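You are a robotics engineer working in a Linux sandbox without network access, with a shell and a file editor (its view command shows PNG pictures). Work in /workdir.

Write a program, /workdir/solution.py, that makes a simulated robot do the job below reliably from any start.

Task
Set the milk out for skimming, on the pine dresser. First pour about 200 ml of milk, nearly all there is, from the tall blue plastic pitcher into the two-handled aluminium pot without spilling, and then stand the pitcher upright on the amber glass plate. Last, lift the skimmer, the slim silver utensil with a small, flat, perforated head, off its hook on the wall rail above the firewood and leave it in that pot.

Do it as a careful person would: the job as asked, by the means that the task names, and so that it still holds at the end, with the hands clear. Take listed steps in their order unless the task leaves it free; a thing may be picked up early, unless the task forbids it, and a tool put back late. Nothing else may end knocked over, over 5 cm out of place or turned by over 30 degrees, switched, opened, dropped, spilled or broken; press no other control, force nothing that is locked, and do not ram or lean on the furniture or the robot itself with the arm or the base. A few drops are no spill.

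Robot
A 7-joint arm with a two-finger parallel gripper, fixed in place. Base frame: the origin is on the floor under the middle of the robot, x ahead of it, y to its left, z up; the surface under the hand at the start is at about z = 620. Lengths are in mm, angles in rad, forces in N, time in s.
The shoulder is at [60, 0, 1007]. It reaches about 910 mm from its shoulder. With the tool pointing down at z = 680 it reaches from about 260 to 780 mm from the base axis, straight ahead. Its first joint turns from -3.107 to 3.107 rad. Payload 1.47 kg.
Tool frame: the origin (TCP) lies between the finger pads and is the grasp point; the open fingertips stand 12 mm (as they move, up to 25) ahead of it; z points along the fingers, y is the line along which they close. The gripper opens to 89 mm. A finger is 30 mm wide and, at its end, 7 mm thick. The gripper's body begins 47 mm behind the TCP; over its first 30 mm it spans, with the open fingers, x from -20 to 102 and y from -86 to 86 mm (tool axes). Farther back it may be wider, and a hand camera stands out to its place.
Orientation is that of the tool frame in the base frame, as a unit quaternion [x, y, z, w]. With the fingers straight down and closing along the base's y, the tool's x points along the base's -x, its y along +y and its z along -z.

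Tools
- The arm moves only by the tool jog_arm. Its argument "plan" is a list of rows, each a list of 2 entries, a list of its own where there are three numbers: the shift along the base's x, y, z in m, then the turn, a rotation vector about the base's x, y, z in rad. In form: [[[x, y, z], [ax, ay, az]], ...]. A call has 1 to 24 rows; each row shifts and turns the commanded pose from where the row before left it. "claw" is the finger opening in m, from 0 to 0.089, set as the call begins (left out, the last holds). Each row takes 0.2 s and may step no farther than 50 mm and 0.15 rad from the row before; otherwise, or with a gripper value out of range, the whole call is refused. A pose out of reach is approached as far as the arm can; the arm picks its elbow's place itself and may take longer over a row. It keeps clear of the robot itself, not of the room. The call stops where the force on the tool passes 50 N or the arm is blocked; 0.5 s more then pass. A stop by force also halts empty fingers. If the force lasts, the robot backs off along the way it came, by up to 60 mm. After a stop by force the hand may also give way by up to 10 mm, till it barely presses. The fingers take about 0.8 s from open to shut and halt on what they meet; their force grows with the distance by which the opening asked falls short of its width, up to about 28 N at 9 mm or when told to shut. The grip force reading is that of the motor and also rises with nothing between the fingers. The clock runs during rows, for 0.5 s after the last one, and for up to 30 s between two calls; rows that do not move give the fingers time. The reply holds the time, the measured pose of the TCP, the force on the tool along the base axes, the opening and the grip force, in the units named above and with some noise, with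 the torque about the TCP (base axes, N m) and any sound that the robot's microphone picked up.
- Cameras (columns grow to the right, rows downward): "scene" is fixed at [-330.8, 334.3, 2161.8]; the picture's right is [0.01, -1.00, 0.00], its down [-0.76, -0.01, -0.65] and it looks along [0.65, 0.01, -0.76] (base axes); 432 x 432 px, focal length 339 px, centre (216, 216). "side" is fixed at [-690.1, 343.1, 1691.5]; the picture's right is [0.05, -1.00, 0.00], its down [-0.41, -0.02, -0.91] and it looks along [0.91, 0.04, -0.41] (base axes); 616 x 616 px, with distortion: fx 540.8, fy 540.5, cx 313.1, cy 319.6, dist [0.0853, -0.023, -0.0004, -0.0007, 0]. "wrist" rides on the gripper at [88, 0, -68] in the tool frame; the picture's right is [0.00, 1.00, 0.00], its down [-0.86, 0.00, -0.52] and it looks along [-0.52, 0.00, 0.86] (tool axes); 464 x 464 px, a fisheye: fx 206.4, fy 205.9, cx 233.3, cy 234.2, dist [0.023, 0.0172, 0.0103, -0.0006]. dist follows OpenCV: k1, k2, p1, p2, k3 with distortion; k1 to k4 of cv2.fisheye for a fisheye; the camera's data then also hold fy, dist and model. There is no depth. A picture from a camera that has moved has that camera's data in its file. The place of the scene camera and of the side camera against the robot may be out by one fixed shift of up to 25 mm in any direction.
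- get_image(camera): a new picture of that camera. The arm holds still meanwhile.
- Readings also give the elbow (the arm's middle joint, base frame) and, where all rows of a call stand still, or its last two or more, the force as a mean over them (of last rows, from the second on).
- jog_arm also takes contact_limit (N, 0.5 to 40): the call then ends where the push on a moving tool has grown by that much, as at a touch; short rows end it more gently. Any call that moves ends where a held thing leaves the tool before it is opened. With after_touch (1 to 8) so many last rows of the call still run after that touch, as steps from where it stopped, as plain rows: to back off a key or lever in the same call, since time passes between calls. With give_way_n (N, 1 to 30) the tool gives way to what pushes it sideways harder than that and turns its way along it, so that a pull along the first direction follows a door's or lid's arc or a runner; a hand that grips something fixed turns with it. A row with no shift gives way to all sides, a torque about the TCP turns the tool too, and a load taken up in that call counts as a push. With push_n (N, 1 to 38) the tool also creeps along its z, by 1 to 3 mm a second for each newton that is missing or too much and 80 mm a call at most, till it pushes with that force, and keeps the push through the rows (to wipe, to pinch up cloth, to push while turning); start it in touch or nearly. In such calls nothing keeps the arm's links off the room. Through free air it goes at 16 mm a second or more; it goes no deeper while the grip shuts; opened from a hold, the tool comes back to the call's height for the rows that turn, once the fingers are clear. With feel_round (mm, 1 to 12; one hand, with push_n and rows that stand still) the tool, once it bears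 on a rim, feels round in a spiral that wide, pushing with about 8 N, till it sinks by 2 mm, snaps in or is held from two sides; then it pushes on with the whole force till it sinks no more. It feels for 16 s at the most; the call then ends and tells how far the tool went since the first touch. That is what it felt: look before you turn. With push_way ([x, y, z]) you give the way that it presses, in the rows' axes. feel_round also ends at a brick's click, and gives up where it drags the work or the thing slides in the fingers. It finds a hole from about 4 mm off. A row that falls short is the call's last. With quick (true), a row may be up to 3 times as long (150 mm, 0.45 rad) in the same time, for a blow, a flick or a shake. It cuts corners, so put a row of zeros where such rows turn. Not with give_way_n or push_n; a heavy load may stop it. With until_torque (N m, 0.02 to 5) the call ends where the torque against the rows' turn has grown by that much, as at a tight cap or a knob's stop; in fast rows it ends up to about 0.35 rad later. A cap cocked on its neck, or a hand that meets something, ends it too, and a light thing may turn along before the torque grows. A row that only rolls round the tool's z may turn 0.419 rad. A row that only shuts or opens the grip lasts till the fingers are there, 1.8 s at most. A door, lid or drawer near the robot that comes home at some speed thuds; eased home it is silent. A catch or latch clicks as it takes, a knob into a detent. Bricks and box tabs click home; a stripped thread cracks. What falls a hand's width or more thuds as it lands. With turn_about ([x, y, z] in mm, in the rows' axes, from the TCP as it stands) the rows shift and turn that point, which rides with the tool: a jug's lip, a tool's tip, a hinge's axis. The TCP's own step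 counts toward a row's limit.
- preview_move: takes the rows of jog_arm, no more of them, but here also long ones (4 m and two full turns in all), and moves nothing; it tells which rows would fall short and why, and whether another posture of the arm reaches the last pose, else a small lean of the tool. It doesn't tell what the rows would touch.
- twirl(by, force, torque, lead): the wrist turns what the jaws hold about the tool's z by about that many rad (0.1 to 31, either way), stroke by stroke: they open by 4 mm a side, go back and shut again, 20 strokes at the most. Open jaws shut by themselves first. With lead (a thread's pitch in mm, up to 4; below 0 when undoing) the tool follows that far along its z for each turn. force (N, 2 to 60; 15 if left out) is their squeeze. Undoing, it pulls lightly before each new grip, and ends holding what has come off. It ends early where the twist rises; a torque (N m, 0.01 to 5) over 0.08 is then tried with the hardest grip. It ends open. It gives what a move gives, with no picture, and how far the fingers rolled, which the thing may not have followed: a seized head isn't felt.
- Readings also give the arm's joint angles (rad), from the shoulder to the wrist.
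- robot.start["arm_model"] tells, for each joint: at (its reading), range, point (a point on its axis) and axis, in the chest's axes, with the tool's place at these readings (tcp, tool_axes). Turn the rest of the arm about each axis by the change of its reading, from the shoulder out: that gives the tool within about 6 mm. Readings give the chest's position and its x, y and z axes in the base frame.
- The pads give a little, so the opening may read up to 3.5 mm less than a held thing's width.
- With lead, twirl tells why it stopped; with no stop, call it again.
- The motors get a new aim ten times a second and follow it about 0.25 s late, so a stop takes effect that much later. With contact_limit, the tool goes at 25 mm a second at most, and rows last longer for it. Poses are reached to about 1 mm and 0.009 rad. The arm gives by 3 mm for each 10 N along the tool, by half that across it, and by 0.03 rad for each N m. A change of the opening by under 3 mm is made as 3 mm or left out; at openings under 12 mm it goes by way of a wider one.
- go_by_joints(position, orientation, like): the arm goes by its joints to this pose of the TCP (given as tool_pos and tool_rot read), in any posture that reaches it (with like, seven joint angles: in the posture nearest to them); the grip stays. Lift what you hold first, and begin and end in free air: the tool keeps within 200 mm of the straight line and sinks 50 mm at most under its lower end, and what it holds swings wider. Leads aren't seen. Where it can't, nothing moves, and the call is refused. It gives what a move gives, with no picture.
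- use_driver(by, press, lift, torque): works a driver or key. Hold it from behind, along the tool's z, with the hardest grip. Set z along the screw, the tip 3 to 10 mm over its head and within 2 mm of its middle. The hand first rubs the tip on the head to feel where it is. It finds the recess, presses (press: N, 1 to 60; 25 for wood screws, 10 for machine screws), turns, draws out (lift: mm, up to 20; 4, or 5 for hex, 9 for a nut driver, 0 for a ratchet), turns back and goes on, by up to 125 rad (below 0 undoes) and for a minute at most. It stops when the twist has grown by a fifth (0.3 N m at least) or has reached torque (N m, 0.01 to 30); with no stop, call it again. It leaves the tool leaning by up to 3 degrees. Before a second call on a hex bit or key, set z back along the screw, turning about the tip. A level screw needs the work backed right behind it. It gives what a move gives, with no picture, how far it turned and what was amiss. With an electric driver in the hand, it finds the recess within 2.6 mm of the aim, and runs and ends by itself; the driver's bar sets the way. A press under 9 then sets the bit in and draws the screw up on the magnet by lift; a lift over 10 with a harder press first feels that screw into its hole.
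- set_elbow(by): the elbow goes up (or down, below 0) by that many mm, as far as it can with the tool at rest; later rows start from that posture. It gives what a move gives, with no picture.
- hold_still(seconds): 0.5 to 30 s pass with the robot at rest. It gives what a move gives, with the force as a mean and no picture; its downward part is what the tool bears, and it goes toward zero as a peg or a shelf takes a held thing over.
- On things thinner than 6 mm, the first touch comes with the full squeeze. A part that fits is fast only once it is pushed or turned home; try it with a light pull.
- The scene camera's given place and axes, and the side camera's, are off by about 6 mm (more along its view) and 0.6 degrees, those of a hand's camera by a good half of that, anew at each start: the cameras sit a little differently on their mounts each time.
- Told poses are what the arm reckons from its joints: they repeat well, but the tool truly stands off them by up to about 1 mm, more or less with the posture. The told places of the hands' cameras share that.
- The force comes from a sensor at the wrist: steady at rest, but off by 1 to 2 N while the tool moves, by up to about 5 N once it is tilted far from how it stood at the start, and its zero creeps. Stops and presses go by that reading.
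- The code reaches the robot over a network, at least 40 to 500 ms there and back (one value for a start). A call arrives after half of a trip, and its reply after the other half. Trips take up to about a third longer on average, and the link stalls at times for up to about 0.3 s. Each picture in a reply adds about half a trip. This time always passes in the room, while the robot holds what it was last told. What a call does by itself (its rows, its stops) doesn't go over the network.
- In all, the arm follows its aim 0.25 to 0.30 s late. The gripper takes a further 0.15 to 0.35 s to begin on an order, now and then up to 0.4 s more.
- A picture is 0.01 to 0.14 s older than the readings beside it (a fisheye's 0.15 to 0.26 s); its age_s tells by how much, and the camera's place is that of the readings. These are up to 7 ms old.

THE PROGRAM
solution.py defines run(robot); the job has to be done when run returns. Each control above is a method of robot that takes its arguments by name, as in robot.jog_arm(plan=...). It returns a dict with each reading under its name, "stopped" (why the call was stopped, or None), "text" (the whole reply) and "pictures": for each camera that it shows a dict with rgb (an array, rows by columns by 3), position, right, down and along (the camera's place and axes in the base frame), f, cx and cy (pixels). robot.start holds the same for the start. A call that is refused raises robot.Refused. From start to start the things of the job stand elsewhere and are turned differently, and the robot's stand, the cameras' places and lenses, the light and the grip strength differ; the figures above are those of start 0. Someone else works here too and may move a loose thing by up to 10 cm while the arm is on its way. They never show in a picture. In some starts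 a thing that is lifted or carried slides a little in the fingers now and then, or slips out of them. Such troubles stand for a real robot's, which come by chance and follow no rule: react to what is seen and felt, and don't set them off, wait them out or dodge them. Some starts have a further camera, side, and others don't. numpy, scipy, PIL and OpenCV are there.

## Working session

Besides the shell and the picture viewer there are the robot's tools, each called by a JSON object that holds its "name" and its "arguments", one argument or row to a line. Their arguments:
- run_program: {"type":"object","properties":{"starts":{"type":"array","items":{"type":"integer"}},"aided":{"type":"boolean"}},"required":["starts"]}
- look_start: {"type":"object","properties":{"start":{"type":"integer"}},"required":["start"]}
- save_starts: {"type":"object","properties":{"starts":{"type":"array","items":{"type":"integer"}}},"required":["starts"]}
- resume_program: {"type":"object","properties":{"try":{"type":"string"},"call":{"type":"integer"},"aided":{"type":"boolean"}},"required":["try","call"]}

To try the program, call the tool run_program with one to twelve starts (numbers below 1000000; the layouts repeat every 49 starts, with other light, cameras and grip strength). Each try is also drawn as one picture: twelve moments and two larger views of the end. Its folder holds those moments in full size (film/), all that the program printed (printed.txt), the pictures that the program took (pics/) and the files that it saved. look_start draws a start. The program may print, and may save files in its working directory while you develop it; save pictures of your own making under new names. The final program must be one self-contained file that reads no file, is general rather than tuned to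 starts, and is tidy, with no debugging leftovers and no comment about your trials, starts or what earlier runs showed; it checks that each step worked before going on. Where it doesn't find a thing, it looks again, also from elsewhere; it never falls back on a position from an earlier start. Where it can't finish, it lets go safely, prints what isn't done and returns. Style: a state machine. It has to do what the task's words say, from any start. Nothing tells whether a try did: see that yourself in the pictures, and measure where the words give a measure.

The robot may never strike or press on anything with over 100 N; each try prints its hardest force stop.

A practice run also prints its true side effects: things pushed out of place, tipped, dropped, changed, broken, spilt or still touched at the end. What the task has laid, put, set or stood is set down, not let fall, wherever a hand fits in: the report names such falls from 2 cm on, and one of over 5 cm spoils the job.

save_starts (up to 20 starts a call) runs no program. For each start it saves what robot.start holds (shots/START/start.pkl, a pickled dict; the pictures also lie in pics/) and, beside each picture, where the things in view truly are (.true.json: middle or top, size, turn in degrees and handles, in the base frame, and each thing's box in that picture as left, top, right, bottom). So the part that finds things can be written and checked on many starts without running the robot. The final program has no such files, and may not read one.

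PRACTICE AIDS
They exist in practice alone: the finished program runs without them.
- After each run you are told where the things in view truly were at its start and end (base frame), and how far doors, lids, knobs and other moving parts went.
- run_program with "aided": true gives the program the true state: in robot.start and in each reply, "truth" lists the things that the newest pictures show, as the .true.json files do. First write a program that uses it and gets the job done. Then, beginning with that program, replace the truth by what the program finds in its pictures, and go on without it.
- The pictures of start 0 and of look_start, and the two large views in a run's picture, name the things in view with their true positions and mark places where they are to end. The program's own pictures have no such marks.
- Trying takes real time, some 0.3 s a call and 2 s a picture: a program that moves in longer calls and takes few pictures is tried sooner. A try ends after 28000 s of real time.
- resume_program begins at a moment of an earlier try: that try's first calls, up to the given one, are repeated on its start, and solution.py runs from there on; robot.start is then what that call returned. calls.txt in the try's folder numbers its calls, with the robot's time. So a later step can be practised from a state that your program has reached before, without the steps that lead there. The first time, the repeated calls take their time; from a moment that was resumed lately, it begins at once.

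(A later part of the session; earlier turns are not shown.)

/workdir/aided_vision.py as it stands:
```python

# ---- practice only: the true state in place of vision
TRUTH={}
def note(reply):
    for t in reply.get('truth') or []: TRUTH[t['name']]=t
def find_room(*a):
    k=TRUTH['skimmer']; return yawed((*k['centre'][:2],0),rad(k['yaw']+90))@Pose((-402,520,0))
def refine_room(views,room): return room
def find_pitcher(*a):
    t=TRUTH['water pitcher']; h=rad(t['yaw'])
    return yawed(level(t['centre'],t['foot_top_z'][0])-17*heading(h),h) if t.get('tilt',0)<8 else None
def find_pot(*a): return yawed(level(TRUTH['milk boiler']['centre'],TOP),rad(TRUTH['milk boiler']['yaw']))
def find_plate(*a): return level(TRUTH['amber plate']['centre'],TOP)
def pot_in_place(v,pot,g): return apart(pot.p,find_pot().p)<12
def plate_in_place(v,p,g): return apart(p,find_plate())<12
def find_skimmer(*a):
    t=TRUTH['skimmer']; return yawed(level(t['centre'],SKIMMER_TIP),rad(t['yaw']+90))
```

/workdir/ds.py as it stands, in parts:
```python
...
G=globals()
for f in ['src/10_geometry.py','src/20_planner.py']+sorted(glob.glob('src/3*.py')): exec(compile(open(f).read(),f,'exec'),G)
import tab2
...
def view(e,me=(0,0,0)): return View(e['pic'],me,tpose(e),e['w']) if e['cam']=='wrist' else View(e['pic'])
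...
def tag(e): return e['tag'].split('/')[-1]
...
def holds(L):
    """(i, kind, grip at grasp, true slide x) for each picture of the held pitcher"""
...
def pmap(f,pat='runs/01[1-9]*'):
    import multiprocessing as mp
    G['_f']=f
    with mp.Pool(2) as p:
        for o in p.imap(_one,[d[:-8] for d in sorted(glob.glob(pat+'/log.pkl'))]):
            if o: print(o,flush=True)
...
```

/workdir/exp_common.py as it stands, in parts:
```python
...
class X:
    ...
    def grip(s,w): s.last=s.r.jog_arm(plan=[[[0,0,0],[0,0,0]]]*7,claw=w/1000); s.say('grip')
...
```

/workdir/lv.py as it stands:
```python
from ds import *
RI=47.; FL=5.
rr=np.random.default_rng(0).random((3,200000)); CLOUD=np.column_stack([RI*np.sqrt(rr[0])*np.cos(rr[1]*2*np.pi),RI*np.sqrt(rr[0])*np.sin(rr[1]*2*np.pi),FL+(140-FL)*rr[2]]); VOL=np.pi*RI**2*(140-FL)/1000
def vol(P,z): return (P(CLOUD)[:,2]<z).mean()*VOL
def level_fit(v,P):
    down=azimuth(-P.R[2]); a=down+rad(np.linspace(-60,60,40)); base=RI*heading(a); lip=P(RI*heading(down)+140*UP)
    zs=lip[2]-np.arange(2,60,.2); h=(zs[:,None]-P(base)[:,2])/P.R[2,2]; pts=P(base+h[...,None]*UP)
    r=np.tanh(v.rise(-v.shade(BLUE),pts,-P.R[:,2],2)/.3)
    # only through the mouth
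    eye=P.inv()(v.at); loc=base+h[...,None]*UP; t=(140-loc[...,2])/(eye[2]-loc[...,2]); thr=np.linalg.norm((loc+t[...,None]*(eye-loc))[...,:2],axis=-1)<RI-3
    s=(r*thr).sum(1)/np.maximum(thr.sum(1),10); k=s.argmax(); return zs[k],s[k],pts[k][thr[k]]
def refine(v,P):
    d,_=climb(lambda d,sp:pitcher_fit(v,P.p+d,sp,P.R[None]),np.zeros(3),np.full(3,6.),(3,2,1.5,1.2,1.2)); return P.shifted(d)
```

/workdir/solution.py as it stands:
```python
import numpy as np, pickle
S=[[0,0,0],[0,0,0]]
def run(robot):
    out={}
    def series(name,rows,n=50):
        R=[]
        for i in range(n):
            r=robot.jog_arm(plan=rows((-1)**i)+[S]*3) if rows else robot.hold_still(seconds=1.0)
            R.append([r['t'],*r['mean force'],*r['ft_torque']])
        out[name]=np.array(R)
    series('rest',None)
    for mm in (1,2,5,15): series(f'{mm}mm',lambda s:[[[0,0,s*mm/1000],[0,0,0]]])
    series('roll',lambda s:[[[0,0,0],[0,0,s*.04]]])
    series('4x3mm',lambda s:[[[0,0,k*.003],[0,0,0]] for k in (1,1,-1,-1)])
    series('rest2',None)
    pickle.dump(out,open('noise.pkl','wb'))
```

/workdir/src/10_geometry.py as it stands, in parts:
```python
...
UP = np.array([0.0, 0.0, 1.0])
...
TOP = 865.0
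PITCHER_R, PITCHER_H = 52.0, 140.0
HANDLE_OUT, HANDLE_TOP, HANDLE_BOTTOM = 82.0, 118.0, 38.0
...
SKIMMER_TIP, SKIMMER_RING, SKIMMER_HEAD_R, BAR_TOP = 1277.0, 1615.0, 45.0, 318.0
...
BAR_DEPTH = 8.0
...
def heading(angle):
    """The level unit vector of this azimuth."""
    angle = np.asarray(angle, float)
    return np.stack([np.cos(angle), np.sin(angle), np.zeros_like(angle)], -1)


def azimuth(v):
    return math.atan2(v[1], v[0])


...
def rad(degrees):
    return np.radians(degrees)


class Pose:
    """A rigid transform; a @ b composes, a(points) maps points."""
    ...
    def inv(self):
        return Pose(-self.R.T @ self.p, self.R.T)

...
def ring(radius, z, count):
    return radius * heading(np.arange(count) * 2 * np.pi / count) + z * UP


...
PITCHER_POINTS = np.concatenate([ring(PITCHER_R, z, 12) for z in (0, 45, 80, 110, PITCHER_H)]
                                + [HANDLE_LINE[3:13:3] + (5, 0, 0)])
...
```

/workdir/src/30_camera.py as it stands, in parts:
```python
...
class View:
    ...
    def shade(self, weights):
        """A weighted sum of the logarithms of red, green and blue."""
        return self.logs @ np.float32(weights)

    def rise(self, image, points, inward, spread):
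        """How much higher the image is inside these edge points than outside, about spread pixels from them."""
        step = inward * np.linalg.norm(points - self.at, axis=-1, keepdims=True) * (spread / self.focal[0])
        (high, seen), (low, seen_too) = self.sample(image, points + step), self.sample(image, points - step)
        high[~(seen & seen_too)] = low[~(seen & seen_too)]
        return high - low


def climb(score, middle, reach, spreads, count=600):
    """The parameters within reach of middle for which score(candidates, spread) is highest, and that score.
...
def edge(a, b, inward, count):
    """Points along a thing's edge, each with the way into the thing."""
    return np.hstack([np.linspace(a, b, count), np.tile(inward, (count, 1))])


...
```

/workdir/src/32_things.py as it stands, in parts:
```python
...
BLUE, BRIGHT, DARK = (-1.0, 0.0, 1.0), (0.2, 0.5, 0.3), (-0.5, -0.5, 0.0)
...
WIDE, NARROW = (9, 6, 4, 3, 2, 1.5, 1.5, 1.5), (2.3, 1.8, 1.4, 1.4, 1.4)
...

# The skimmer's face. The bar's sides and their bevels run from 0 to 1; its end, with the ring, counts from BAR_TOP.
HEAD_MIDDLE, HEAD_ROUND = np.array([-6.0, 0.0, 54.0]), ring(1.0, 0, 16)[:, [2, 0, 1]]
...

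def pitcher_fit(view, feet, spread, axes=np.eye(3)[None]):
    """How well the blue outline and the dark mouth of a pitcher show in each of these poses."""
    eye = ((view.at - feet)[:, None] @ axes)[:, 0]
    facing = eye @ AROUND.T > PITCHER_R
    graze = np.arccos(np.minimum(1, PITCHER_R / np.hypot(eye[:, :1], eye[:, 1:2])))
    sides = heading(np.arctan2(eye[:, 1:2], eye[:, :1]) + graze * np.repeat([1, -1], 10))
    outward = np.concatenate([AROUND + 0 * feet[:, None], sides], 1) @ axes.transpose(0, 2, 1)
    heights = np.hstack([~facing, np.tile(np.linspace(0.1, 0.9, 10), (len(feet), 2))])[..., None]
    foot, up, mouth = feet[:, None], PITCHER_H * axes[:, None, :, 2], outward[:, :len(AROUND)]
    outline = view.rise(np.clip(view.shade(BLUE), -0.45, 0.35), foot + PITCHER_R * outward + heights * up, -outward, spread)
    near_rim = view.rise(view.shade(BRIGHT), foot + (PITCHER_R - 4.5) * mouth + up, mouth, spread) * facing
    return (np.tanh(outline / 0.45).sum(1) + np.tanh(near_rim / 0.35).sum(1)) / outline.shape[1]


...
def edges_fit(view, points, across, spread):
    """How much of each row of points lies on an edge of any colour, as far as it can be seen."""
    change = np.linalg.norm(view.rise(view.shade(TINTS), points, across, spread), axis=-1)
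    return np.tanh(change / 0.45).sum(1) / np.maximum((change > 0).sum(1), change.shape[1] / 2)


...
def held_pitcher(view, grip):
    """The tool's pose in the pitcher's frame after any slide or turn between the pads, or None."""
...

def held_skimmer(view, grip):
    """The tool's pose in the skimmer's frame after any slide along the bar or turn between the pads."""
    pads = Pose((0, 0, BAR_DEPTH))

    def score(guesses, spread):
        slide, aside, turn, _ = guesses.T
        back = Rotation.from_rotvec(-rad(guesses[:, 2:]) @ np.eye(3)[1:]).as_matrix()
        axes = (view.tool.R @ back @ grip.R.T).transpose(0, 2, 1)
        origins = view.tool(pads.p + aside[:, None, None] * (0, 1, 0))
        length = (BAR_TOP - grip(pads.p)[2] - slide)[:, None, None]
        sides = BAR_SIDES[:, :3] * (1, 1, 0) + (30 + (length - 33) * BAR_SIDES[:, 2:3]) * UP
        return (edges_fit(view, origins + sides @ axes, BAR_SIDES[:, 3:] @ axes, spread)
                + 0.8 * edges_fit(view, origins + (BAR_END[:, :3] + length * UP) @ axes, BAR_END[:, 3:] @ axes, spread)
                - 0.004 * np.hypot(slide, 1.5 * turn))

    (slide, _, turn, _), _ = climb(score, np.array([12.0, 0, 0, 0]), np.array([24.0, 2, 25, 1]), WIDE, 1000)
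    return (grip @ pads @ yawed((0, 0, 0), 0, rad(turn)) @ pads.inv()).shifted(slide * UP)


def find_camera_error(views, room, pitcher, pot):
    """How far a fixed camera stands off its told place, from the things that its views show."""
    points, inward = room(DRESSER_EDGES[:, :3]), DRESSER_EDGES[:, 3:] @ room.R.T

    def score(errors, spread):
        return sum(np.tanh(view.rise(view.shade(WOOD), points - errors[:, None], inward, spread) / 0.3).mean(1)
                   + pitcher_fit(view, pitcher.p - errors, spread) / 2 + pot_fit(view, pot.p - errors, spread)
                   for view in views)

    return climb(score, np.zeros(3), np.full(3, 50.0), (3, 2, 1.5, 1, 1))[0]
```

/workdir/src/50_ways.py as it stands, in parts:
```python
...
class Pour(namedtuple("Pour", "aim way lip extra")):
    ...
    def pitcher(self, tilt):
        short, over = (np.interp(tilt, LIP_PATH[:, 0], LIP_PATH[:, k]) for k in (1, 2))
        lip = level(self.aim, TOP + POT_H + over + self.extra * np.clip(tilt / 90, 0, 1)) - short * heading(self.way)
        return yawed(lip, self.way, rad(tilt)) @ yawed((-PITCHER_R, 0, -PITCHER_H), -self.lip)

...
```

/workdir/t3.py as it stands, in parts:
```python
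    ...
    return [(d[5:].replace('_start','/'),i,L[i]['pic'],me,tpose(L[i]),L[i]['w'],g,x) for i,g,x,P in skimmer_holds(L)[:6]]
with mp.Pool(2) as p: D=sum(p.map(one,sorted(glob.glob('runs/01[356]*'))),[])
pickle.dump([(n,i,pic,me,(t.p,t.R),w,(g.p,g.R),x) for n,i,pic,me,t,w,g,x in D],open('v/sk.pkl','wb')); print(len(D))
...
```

View /workdir/v/a.png

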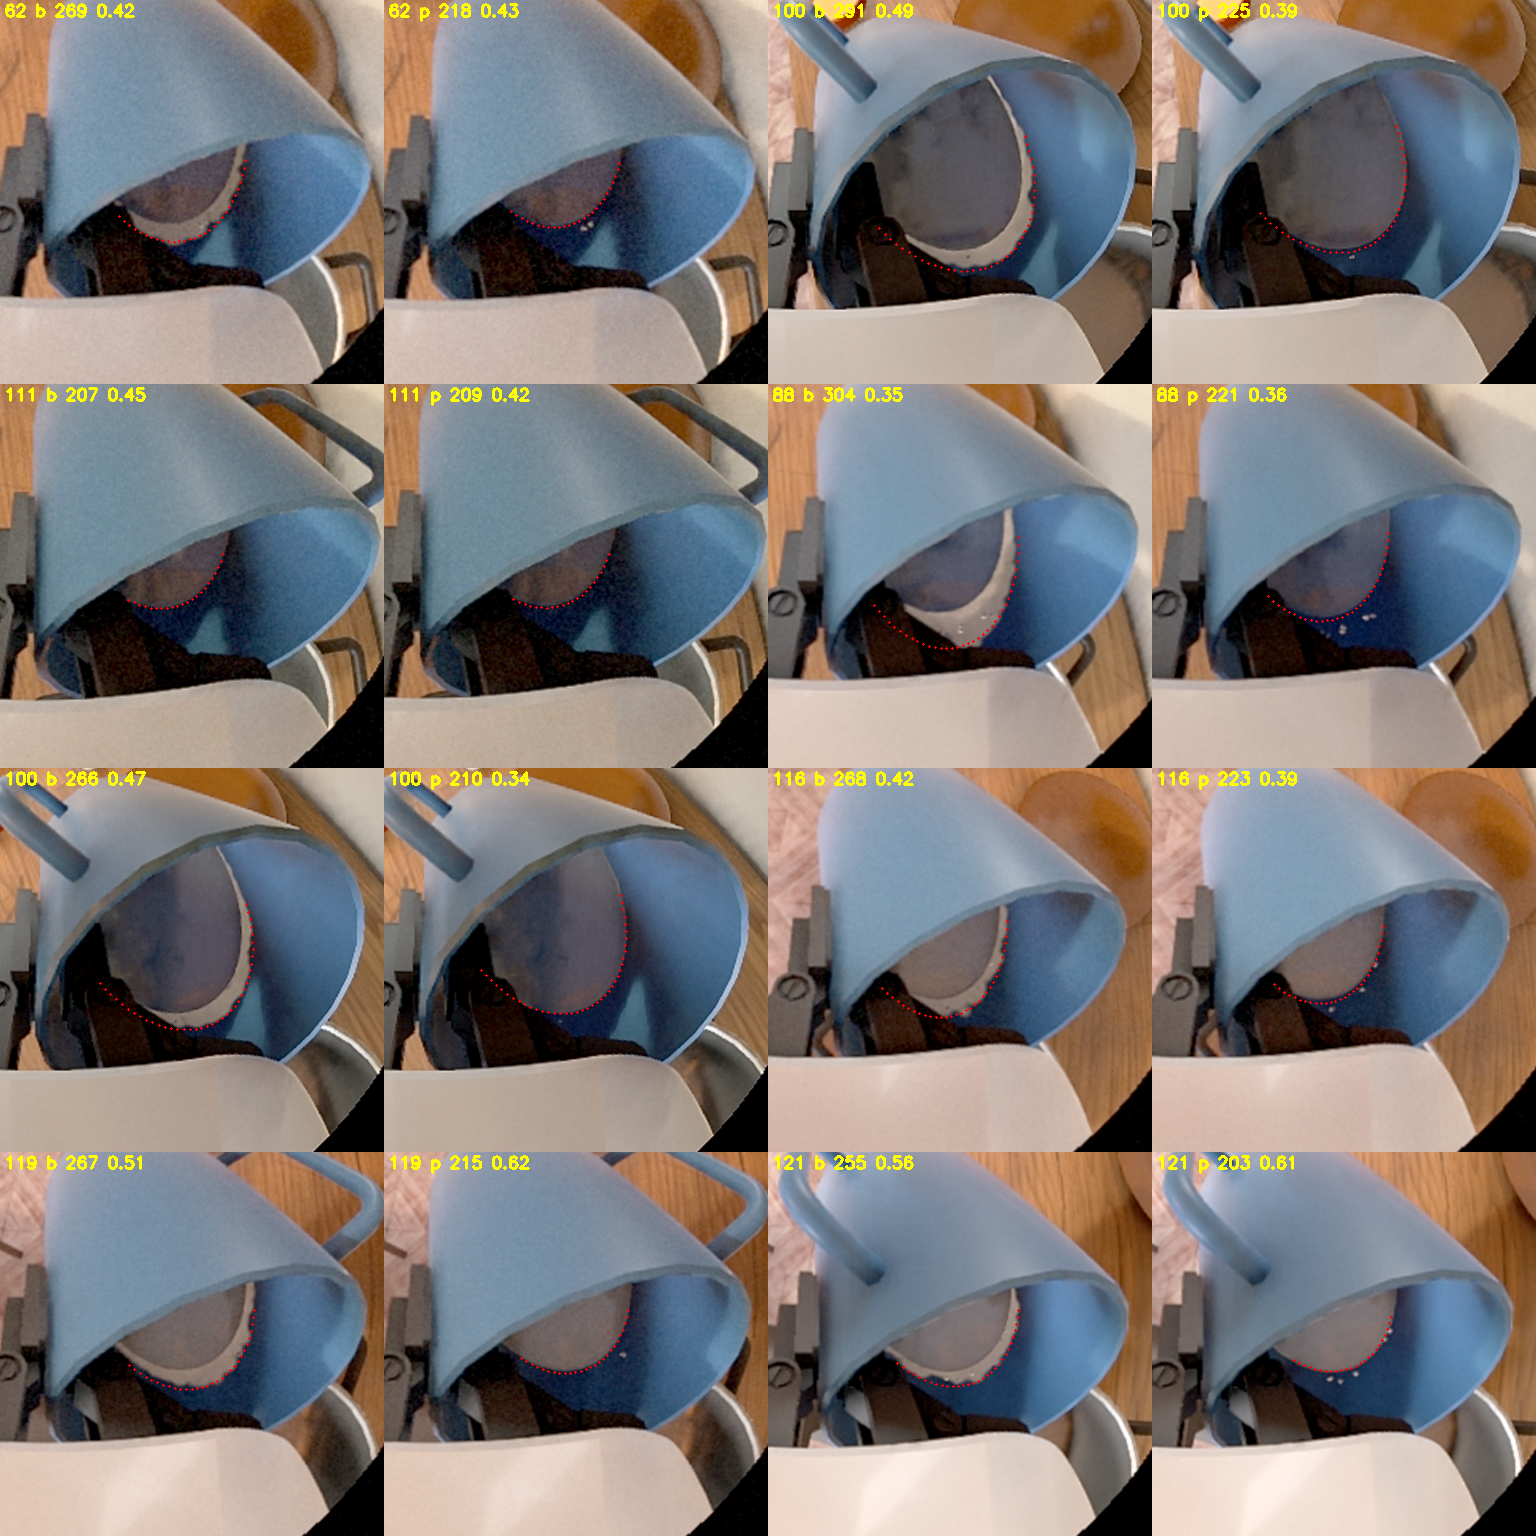

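```bash
cd /workdir; python - <<'EOF'
p='src/32_things.py'; s=open(p).read()
a=s.index("# The skimmer's face."); b=s.index('def pitcher_fit')
s=s[:a]+'''# The skimmer's face as it hangs, and the edges of its ring, its bar's end and its bar's sides as it is held.
HEAD_MIDDLE, HEAD_ROUND = np.array([-6.0, 0.0, 54.0]), ring(1.0, 0, 16)[:, [2, 0, 1]]
SKIMMER_EDGES = np.vstack([edge((-6, y, 110), (-6, y, BAR_TOP - 3), (0, 1, 0), 24) for y in (-9, 9)]
                          + [edge((-6, -7, BAR_TOP), (-6, 7, BAR_TOP), (0, 0, 1), 10),
                             np.hstack([HEAD_MIDDLE + 49 * HEAD_ROUND, HEAD_ROUND])])
RING_EDGES = np.vstack([edge((0, side * (2.2 + 1.15 * face), SKIMMER_RING - SKIMMER_TIP + half * (12.8 + 0.8 * face)),
                             (0, side * (9.9 + 1.15 * face), SKIMMER_RING - SKIMMER_TIP + half * (1.6 + 0.8 * face)),
                             (0, 0.82 * side, 0.57 * half), 4) for side, half, face in itertools.product((1, -1), repeat=3)])
BAR_END = edge((-6, -6, BAR_TOP + 1.7), (-6, 6, BAR_TOP + 1.7), (0, 0, 1), 8)
BAR_SIDES = np.vstack([edge((-6, y, 230), (-6, y, BAR_TOP - 2), (0, 1, 0), 16) for y in (-8.6, -7.2, 7.2, 8.6)])


'''+s[b:]
a=s.index("def held_skimmer"); b=s.index('def find_camera_error')
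s=s[:a]+'''def held_skimmer(view, grip, just_gripped=False):
    """The tool's pose in the skimmer's frame: how deep the bar has been gripped, or later how it has slid and turned."""
    pads, skimmer = grip((0, 0, BAR_DEPTH)), view.tool @ grip.inv()

    def turned(guesses):
        return Rotation.from_rotvec(rad(guesses[..., 3:]) @ np.eye(3)[[1, 0]]).as_matrix()

    def score(guesses, spread):
        turn = turned(guesses)
        fit = sum(weight * edges_fit(view, skimmer((edges[:, :3] - pads - guesses[:, None, :3]) @ turn + pads),
                                     edges[:, 3:] @ turn @ skimmer.R.T, spread)
                  for edges, weight in ((RING_EDGES, 1.5), (BAR_END, 0.7), (BAR_SIDES, 1.0)))
        return fit - 0.3 * np.tanh(np.hypot(guesses[:, 2], 1.5 * guesses[:, 3]) / 20)

    slide, reach = (0.0, (9, 2, 3, 1, 1.5)) if just_gripped else (10.0, (1, 1, 26, 25, 0.5))
    best, _ = climb(score, np.array([0, 0, slide, 0, 0]), np.array(reach), (6, 4, 3, 2, 1.5, 1.2, 1.2, 1.2), 900)
    return Pose(pads + best[:3], turned(best)) @ Pose(-pads) @ grip


def milk_in(view, pitcher):
    """How much milk (ml) the tipped pitcher holds, by the line where it meets the blue wall, or None."""
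    foot, _ = climb(lambda feet, spread: pitcher_fit(view, feet, spread, pitcher.R[None]), pitcher.p, np.full(3, 8.0), WIDE[2:])
    up = pitcher.R[2]
    wall = BORE_R * heading(azimuth(-up) + rad(np.linspace(-50, 50, 30)))
    levels = np.arange(8.0, 35.0, 0.2)
    lines = Pose(foot, pitcher.R)(wall + ((levels[:, None] - wall @ up) / up[2])[..., None] * UP)
    fits = np.tanh(view.rise(view.shade(BLUE), lines, pitcher.R[:, 2], 2) / 0.3).mean(1)
    floor = np.vstack([ring(BORE_R * math.sqrt(share), BORE_FLOOR, 36) for share in np.arange(0.025, 1, 0.05)])
    depths = np.maximum(0, levels[fits.argmax()] - floor @ up) / up[2]
    return np.pi * BORE_R ** 2 * depths.mean() / 1000 if fits.max() > 0.2 else None


'''+s[b:]
open(p,'w').write(s)
p='src/10_geometry.py'; s=open(p).read()
s=s.replace("PITCHER_R, PITCHER_H = 52.0, 140.0","PITCHER_R, PITCHER_H, BORE_R, BORE_FLOOR = 52.0, 140.0, 48.0, 5.0")
open(p,'w').write(s)
EOF
cat > t2.py <<'EOF'
from ds import *
import inspect
src=inspect.getsource(milk_in) if 0 else open('src/32_things.py').read(); src=src[src.index('def milk_in'):src.index('def find_camera_error')]
exec(src.replace("if fits.max() > 0.2 else None",", fits.max(), levels[fits.argmax()]"))
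def f(n,L,me):
    o=[]; G=None
    for i,kind,g,x,P in holds(L):
        if G is None or g is not g0: G=g0=g
        if kind!='rim' or len(o)>2: continue
        v=view(L[i],me); seen=held_pitcher(v,G)
        if seen and np.linalg.norm(seen.inv()(PITCHER_POINTS)-G.inv()(PITCHER_POINTS),axis=1).max()>10: G=seen
        if tag(L[i])=='pour':
            r=[milk_in(v,p) for p in (P,v.tool@G.inv(),v.tool@seen.inv())]; o.append(' '.join(f'{a:.0f}' for a,b,c in r)+f' ({r[1][1]:.2f} z{r[1][2]:.0f} dt{np.degrees(np.arccos(P.R[2,2])-np.arccos((v.tool@G.inv()).R[2,2])):+.1f})')
    return ' | '.join(o)
pmap(f,'runs/01[356]*')
EOF
python t2.py
```

```text
013/62  216 210 219 (0.32 z16 dt-0.1) | 331 147 336 (0.09 z9 dt-0.4)
013/69  216 219 217 (0.58 z17 dt-0.2) | 222 196 233 (0.10 z15 dt+0.1)
013/76  216 216 212 (0.56 z17 dt+0.1) | 135 138 135 (0.17 z8 dt-0.6)
015/100 222 214 219 (0.49 z17 dt-0.2) | 241 142 241 (0.13 z8 dt+0.9)
015/111 213 207 214 (0.29 z16 dt-0.2) | 154 156 162 (0.13 z10 dt-0.0) | 267 260 277 (0.13 z21 dt-0.7)
015/115 216 216 219 (0.74 z17 dt+0.1) | 281 178 291 (0.15 z13 dt+0.3)
015/133 209 210 219 (0.53 z16 dt-0.1) | 296 296 318 (0.12 z25 dt-0.5)
015/145 207 225 224 (0.45 z18 dt+0.4) | 175 155 156 (0.19 z10 dt+0.3)
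015/88  218 228 235 (0.24 z18 dt+0.2) | 226 235 297 (0.10 z19 dt-0.2)
016/100 208 210 220 (0.35 z17 dt+0.2) | 148 202 203 (0.11 z16 dt-0.0)
016/111 209 209 218 (0.28 z16 dt-0.2) | 257 257 258 (0.12 z21 dt-0.5)
016/112 224 201 222 (0.45 z16 dt-0.9) | 239 120 120 (0.39 z8 dt+1.4) | 158 179 173 (0.16 z13 dt+2.8)
016/113 215 214 222 (0.41 z17 dt-0.2) | 185 184 193 (0.14 z13 dt-0.2)
016/114 211 209 232 (0.57 z17 dt+0.3) | 142 141 138 (0.18 z8 dt-0.1) | 152 226 151 (0.15 z18 dt-1.8)
016/116 222 230 231 (0.30 z19 dt+1.0) | 164 160 160 (0.33 z15 dt+1.1) | 163 162 161 (0.33 z11 dt+0.5)
016/119 209 215 221 (0.49 z17 dt-0.3) | 279 276 297 (0.10 z23 dt-0.1) | 149 149 142 (0.13 z9 dt-0.2)
016/120 212 209 208 (0.61 z15 dt-0.2) | 277 202 355 (0.09 z14 dt-0.8) | 189 194 192 (0.12 z13 dt-0.0)
016/121 211 214 231 (0.51 z17 dt+0.4) | 157 157 159 (0.15 z10 dt-0.3)
016/122 213 214 219 (0.48 z17 dt-0.2) | 163 142 142 (0.11 z8 dt-0.4) | 151 148 158 (0.16 z9 dt-0.3)
016/123 222 208 227 (0.42 z16 dt-1.3) | 144 164 148 (0.10 z11 dt-1.3) | 182 141 183 (0.14 z8 dt-2.1)
016/124 238 224 225 (0.68 z20 dt+0.4) | 214 214 213 (0.42 z19 dt+1.2) | 136 137 135 (0.48 z9 dt-0.3)
```

```bash
cd /workdir; ls; wc -l src/*; cat build.sh
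```

```text
aided_vision.py
body.py
build.sh
cam.py
dbg_tail.py
ds.py
exp_common.py
exp_tail.py
kin.py
logs.py
lv.py
m1.txt
m2.txt
mock.py
mont.py
pics
plan_test.py
plan_test2.py
runs
shots
showlog.py
solution.py
src
src_old
src_old2
start0
t1.py
t2.py
t3.py
t4.py
t5.py
t6.py
tab.py
tab2.py
tr.sh
v
why.py
xlib.py
  125 src/10_geometry.py
  205 src/20_planner.py
  125 src/30_camera.py
   57 src/31_room.py
  198 src/32_things.py
   95 src/40_arm.py
  236 src/50_ways.py
  453 src/60_job.py
 1494 total
#!/bin/bash
# build.sh aided | debug | final
cd /workdir
case $1 in
 aided) cat src/[123]*.py aided_vision.py src/[456]*.py dbg_tail.py > solution.py;;
 debug) cat src/*.py dbg_tail.py > solution.py;;
 final) cat src/*.py > solution.py;;
esac
python -c "import ast;ast.parse(open('/workdir/solution.py').read())" && wc -l solution.py
```

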